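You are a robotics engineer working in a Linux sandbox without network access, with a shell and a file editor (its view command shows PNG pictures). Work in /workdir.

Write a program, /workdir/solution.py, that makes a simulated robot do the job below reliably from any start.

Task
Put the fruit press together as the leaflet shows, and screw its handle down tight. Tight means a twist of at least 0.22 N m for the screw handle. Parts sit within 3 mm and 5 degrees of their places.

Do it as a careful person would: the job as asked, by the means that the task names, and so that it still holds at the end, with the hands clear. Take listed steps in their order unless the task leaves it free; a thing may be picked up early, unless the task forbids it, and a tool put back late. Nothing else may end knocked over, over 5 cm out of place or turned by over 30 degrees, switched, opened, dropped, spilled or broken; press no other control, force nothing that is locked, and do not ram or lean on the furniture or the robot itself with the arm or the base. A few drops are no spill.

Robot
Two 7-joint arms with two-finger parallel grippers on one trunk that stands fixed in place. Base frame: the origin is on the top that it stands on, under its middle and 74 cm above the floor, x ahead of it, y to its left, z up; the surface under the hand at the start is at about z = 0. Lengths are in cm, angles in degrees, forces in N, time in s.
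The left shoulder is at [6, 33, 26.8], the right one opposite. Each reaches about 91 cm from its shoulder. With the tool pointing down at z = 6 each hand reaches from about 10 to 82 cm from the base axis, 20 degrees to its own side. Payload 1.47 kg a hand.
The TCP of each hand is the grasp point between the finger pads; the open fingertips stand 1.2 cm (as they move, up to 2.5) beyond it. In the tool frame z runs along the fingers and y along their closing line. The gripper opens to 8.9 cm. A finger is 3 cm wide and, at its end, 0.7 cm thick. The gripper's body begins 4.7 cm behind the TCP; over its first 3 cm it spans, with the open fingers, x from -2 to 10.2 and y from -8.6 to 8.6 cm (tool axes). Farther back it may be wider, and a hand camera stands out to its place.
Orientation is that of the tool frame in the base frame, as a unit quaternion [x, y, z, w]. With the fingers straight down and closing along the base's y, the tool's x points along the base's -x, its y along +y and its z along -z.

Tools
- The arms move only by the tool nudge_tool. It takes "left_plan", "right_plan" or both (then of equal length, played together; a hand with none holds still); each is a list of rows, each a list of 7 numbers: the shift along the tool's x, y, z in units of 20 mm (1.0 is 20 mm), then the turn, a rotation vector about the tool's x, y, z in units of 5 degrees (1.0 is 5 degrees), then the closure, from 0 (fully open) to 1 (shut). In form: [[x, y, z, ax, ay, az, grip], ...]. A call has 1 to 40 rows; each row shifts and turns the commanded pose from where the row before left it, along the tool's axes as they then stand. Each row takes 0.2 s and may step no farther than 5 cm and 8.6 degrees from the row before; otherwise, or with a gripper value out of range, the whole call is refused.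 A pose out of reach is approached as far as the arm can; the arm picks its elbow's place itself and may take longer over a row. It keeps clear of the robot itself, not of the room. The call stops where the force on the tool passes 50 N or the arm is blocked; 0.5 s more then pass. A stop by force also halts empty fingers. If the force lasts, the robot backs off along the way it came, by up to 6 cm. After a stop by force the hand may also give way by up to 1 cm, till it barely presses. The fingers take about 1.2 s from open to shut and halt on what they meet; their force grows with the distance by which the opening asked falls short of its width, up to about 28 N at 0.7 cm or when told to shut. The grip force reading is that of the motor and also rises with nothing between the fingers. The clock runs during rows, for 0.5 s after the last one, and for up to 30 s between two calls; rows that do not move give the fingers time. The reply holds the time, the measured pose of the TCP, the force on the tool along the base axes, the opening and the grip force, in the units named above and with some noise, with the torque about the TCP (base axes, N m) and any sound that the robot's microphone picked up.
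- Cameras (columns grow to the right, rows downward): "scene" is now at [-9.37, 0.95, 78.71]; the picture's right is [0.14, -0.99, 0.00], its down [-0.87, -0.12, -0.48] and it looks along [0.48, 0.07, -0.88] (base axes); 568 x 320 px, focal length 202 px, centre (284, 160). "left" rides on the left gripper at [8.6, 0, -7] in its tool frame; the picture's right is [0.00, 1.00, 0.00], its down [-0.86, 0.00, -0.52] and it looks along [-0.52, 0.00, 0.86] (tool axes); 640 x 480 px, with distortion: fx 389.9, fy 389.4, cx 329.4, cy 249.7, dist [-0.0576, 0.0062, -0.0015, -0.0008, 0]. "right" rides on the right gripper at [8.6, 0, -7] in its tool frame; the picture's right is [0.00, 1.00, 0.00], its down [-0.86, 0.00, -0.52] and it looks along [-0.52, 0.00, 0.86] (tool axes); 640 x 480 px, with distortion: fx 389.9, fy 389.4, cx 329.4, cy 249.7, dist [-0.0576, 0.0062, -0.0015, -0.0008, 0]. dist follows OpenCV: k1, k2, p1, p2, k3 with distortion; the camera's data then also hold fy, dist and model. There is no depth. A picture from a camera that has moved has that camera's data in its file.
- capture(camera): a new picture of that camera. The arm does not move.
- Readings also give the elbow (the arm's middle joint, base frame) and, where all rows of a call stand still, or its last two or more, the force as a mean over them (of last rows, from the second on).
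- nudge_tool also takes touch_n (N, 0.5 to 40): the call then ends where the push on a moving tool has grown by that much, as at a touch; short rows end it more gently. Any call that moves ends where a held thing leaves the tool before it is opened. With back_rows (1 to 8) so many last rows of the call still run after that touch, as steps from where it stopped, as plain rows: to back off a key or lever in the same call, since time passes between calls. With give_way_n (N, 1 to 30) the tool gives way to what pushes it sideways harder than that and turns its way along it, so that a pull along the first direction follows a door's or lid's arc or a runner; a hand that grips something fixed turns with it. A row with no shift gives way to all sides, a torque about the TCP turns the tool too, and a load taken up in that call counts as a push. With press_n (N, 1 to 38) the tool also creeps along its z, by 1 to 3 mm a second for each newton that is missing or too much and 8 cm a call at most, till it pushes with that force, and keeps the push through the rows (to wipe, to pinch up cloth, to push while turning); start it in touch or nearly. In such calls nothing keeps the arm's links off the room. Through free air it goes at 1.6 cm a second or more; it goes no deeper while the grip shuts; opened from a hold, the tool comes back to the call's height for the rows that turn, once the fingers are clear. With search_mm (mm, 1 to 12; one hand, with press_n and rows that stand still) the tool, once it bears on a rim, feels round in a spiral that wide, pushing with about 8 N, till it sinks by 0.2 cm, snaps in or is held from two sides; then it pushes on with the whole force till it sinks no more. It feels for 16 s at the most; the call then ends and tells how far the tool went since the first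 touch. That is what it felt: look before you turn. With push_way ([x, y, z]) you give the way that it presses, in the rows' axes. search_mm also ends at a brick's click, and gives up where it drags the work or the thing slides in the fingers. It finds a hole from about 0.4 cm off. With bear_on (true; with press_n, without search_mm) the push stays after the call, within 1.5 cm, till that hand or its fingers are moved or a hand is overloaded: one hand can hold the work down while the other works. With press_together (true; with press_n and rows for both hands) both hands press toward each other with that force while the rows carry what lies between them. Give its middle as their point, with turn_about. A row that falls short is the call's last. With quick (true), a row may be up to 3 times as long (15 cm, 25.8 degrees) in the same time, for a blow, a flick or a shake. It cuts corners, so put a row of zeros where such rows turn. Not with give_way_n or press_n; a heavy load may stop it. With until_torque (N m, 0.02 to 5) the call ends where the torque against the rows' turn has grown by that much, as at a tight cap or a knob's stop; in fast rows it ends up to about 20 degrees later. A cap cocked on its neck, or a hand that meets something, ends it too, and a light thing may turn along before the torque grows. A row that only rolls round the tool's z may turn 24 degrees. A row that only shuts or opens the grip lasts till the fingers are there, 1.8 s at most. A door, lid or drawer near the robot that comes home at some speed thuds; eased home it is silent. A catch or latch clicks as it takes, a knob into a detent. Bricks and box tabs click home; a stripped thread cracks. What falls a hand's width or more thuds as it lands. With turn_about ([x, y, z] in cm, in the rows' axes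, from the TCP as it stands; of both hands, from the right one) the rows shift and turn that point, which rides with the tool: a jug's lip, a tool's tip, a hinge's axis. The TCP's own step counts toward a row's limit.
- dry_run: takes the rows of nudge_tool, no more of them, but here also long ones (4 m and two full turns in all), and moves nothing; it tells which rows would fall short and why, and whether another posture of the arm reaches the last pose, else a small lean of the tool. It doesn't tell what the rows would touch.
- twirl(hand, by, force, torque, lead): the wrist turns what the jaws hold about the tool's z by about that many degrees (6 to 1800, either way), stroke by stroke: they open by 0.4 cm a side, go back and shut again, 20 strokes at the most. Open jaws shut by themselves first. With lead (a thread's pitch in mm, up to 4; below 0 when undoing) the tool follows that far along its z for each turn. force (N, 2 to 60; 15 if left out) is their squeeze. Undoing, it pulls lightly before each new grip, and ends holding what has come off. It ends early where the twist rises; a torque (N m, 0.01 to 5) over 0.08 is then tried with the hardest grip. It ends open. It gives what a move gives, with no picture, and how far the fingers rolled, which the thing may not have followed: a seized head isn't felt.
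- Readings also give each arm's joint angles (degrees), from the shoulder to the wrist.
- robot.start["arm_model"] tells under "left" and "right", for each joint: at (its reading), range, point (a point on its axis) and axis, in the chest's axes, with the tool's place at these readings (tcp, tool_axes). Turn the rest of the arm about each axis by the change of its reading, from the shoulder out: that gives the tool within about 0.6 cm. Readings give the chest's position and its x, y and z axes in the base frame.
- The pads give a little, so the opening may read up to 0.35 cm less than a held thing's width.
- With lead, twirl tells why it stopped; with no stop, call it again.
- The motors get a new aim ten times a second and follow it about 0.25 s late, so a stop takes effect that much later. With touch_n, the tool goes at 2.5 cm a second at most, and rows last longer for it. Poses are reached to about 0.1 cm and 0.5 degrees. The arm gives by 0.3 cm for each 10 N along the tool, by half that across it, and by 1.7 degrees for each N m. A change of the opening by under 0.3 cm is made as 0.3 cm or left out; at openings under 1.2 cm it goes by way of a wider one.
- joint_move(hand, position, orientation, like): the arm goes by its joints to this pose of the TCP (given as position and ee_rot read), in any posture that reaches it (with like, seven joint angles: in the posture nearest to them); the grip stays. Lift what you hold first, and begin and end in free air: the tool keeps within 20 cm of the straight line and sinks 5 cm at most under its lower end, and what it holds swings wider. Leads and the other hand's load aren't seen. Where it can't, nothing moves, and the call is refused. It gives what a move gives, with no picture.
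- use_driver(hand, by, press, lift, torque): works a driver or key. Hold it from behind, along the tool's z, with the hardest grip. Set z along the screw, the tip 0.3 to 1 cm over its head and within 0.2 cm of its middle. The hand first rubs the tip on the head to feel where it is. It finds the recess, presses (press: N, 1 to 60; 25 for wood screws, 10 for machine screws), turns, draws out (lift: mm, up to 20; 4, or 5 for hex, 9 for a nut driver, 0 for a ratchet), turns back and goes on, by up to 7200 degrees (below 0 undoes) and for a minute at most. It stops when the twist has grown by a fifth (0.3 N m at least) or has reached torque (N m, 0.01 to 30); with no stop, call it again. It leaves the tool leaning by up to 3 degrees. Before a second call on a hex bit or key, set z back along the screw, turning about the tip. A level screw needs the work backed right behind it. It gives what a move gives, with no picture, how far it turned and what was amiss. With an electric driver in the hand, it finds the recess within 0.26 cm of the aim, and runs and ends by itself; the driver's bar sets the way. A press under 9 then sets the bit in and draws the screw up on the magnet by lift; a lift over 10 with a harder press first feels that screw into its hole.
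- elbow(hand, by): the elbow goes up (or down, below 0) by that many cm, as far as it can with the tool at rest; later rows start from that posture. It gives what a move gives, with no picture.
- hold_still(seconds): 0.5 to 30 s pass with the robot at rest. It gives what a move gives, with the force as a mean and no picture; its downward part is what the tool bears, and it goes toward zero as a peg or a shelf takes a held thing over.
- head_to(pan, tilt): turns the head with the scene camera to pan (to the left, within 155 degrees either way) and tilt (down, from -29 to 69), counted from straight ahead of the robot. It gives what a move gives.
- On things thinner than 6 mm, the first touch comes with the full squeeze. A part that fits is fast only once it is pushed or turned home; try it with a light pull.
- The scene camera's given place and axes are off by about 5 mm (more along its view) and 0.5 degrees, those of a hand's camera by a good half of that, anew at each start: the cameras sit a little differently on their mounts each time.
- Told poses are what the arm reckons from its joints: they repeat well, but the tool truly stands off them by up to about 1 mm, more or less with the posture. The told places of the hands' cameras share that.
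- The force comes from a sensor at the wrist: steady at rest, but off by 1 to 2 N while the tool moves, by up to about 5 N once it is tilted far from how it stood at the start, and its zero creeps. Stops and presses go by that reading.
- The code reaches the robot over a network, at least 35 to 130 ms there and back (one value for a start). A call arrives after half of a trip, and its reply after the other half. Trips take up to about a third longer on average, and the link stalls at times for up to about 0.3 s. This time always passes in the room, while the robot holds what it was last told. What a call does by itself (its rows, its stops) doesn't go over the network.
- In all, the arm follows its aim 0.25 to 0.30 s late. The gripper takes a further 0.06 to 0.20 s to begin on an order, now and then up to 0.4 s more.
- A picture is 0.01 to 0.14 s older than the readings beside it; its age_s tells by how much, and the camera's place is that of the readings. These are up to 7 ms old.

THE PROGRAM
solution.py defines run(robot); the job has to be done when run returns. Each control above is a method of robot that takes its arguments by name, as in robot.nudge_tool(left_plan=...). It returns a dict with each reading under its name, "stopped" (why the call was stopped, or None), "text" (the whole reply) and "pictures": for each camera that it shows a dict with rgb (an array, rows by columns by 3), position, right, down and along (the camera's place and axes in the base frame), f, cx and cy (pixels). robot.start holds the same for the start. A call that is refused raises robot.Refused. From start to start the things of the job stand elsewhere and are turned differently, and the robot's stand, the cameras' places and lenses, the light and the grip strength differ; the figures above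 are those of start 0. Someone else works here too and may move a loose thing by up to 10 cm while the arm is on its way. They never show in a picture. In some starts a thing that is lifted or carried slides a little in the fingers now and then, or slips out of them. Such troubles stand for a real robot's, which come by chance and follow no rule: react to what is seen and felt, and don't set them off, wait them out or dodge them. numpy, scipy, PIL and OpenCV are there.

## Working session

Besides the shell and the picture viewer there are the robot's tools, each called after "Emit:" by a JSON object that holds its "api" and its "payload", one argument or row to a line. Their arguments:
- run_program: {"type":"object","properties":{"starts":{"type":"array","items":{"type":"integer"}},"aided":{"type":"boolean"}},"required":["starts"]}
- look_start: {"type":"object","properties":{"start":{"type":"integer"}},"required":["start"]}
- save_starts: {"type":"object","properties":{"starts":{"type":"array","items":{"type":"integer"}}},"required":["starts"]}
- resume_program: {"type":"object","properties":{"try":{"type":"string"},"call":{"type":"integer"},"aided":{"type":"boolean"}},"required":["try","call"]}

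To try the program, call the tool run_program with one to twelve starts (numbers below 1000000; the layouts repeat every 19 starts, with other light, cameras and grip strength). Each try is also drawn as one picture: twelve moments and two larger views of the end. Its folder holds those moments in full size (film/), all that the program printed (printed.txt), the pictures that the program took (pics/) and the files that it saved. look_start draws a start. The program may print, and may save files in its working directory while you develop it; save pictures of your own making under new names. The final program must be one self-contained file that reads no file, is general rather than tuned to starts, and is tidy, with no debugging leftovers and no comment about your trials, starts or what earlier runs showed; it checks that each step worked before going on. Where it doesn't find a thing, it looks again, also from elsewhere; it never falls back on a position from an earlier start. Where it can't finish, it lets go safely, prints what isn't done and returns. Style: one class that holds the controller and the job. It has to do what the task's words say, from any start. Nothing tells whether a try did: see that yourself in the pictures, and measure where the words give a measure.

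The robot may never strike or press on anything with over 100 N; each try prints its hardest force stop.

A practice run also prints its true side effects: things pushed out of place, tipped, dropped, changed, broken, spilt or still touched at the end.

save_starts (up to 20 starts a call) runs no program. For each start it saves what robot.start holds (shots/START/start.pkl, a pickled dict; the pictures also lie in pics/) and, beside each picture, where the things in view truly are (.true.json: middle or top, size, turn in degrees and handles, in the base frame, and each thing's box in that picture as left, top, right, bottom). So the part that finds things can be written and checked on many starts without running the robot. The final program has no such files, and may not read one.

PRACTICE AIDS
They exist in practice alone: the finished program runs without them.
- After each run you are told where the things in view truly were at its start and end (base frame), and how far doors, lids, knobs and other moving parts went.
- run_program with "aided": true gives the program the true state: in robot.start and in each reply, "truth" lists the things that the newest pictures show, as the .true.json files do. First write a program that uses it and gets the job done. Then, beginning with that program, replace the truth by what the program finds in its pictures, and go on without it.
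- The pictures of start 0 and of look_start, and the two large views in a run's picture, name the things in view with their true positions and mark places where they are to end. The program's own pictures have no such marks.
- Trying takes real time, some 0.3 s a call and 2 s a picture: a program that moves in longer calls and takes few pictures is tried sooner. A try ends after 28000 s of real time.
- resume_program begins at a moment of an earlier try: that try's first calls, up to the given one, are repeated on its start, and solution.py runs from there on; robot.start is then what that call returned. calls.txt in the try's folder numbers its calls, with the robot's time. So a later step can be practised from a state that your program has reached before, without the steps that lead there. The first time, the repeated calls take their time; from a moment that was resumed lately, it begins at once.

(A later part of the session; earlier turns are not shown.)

View /tmp/m2.png

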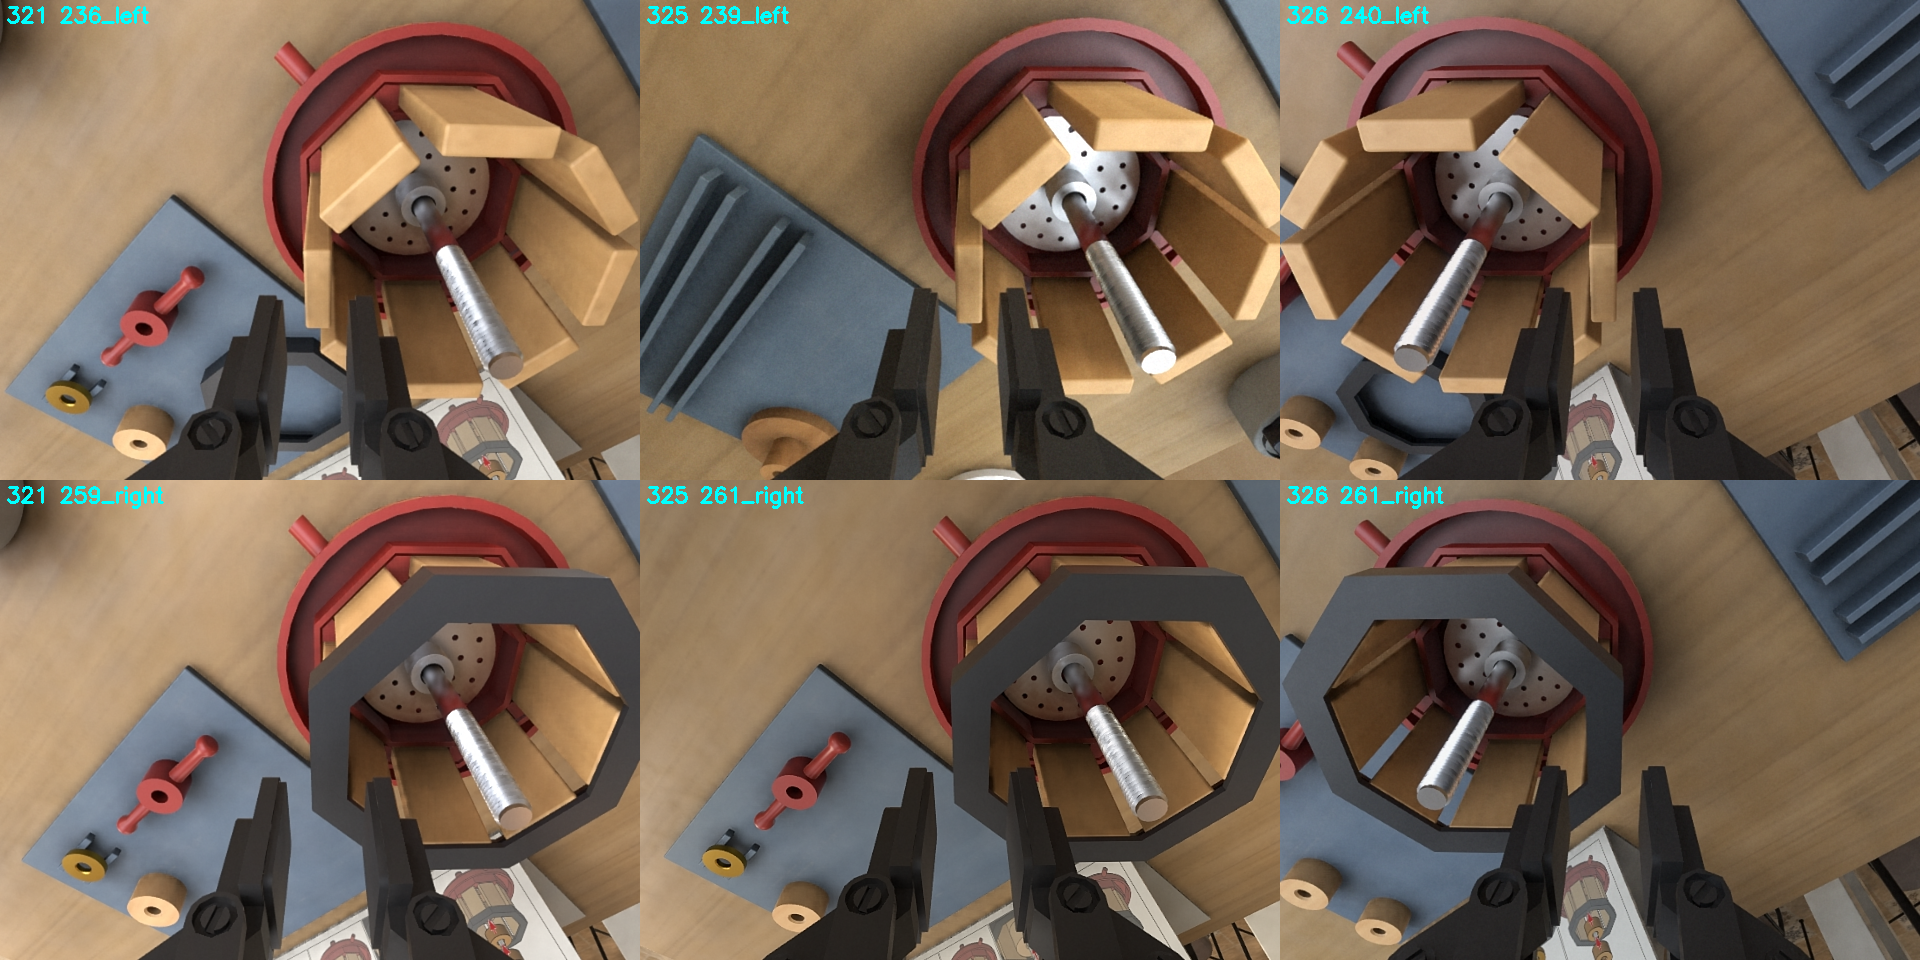

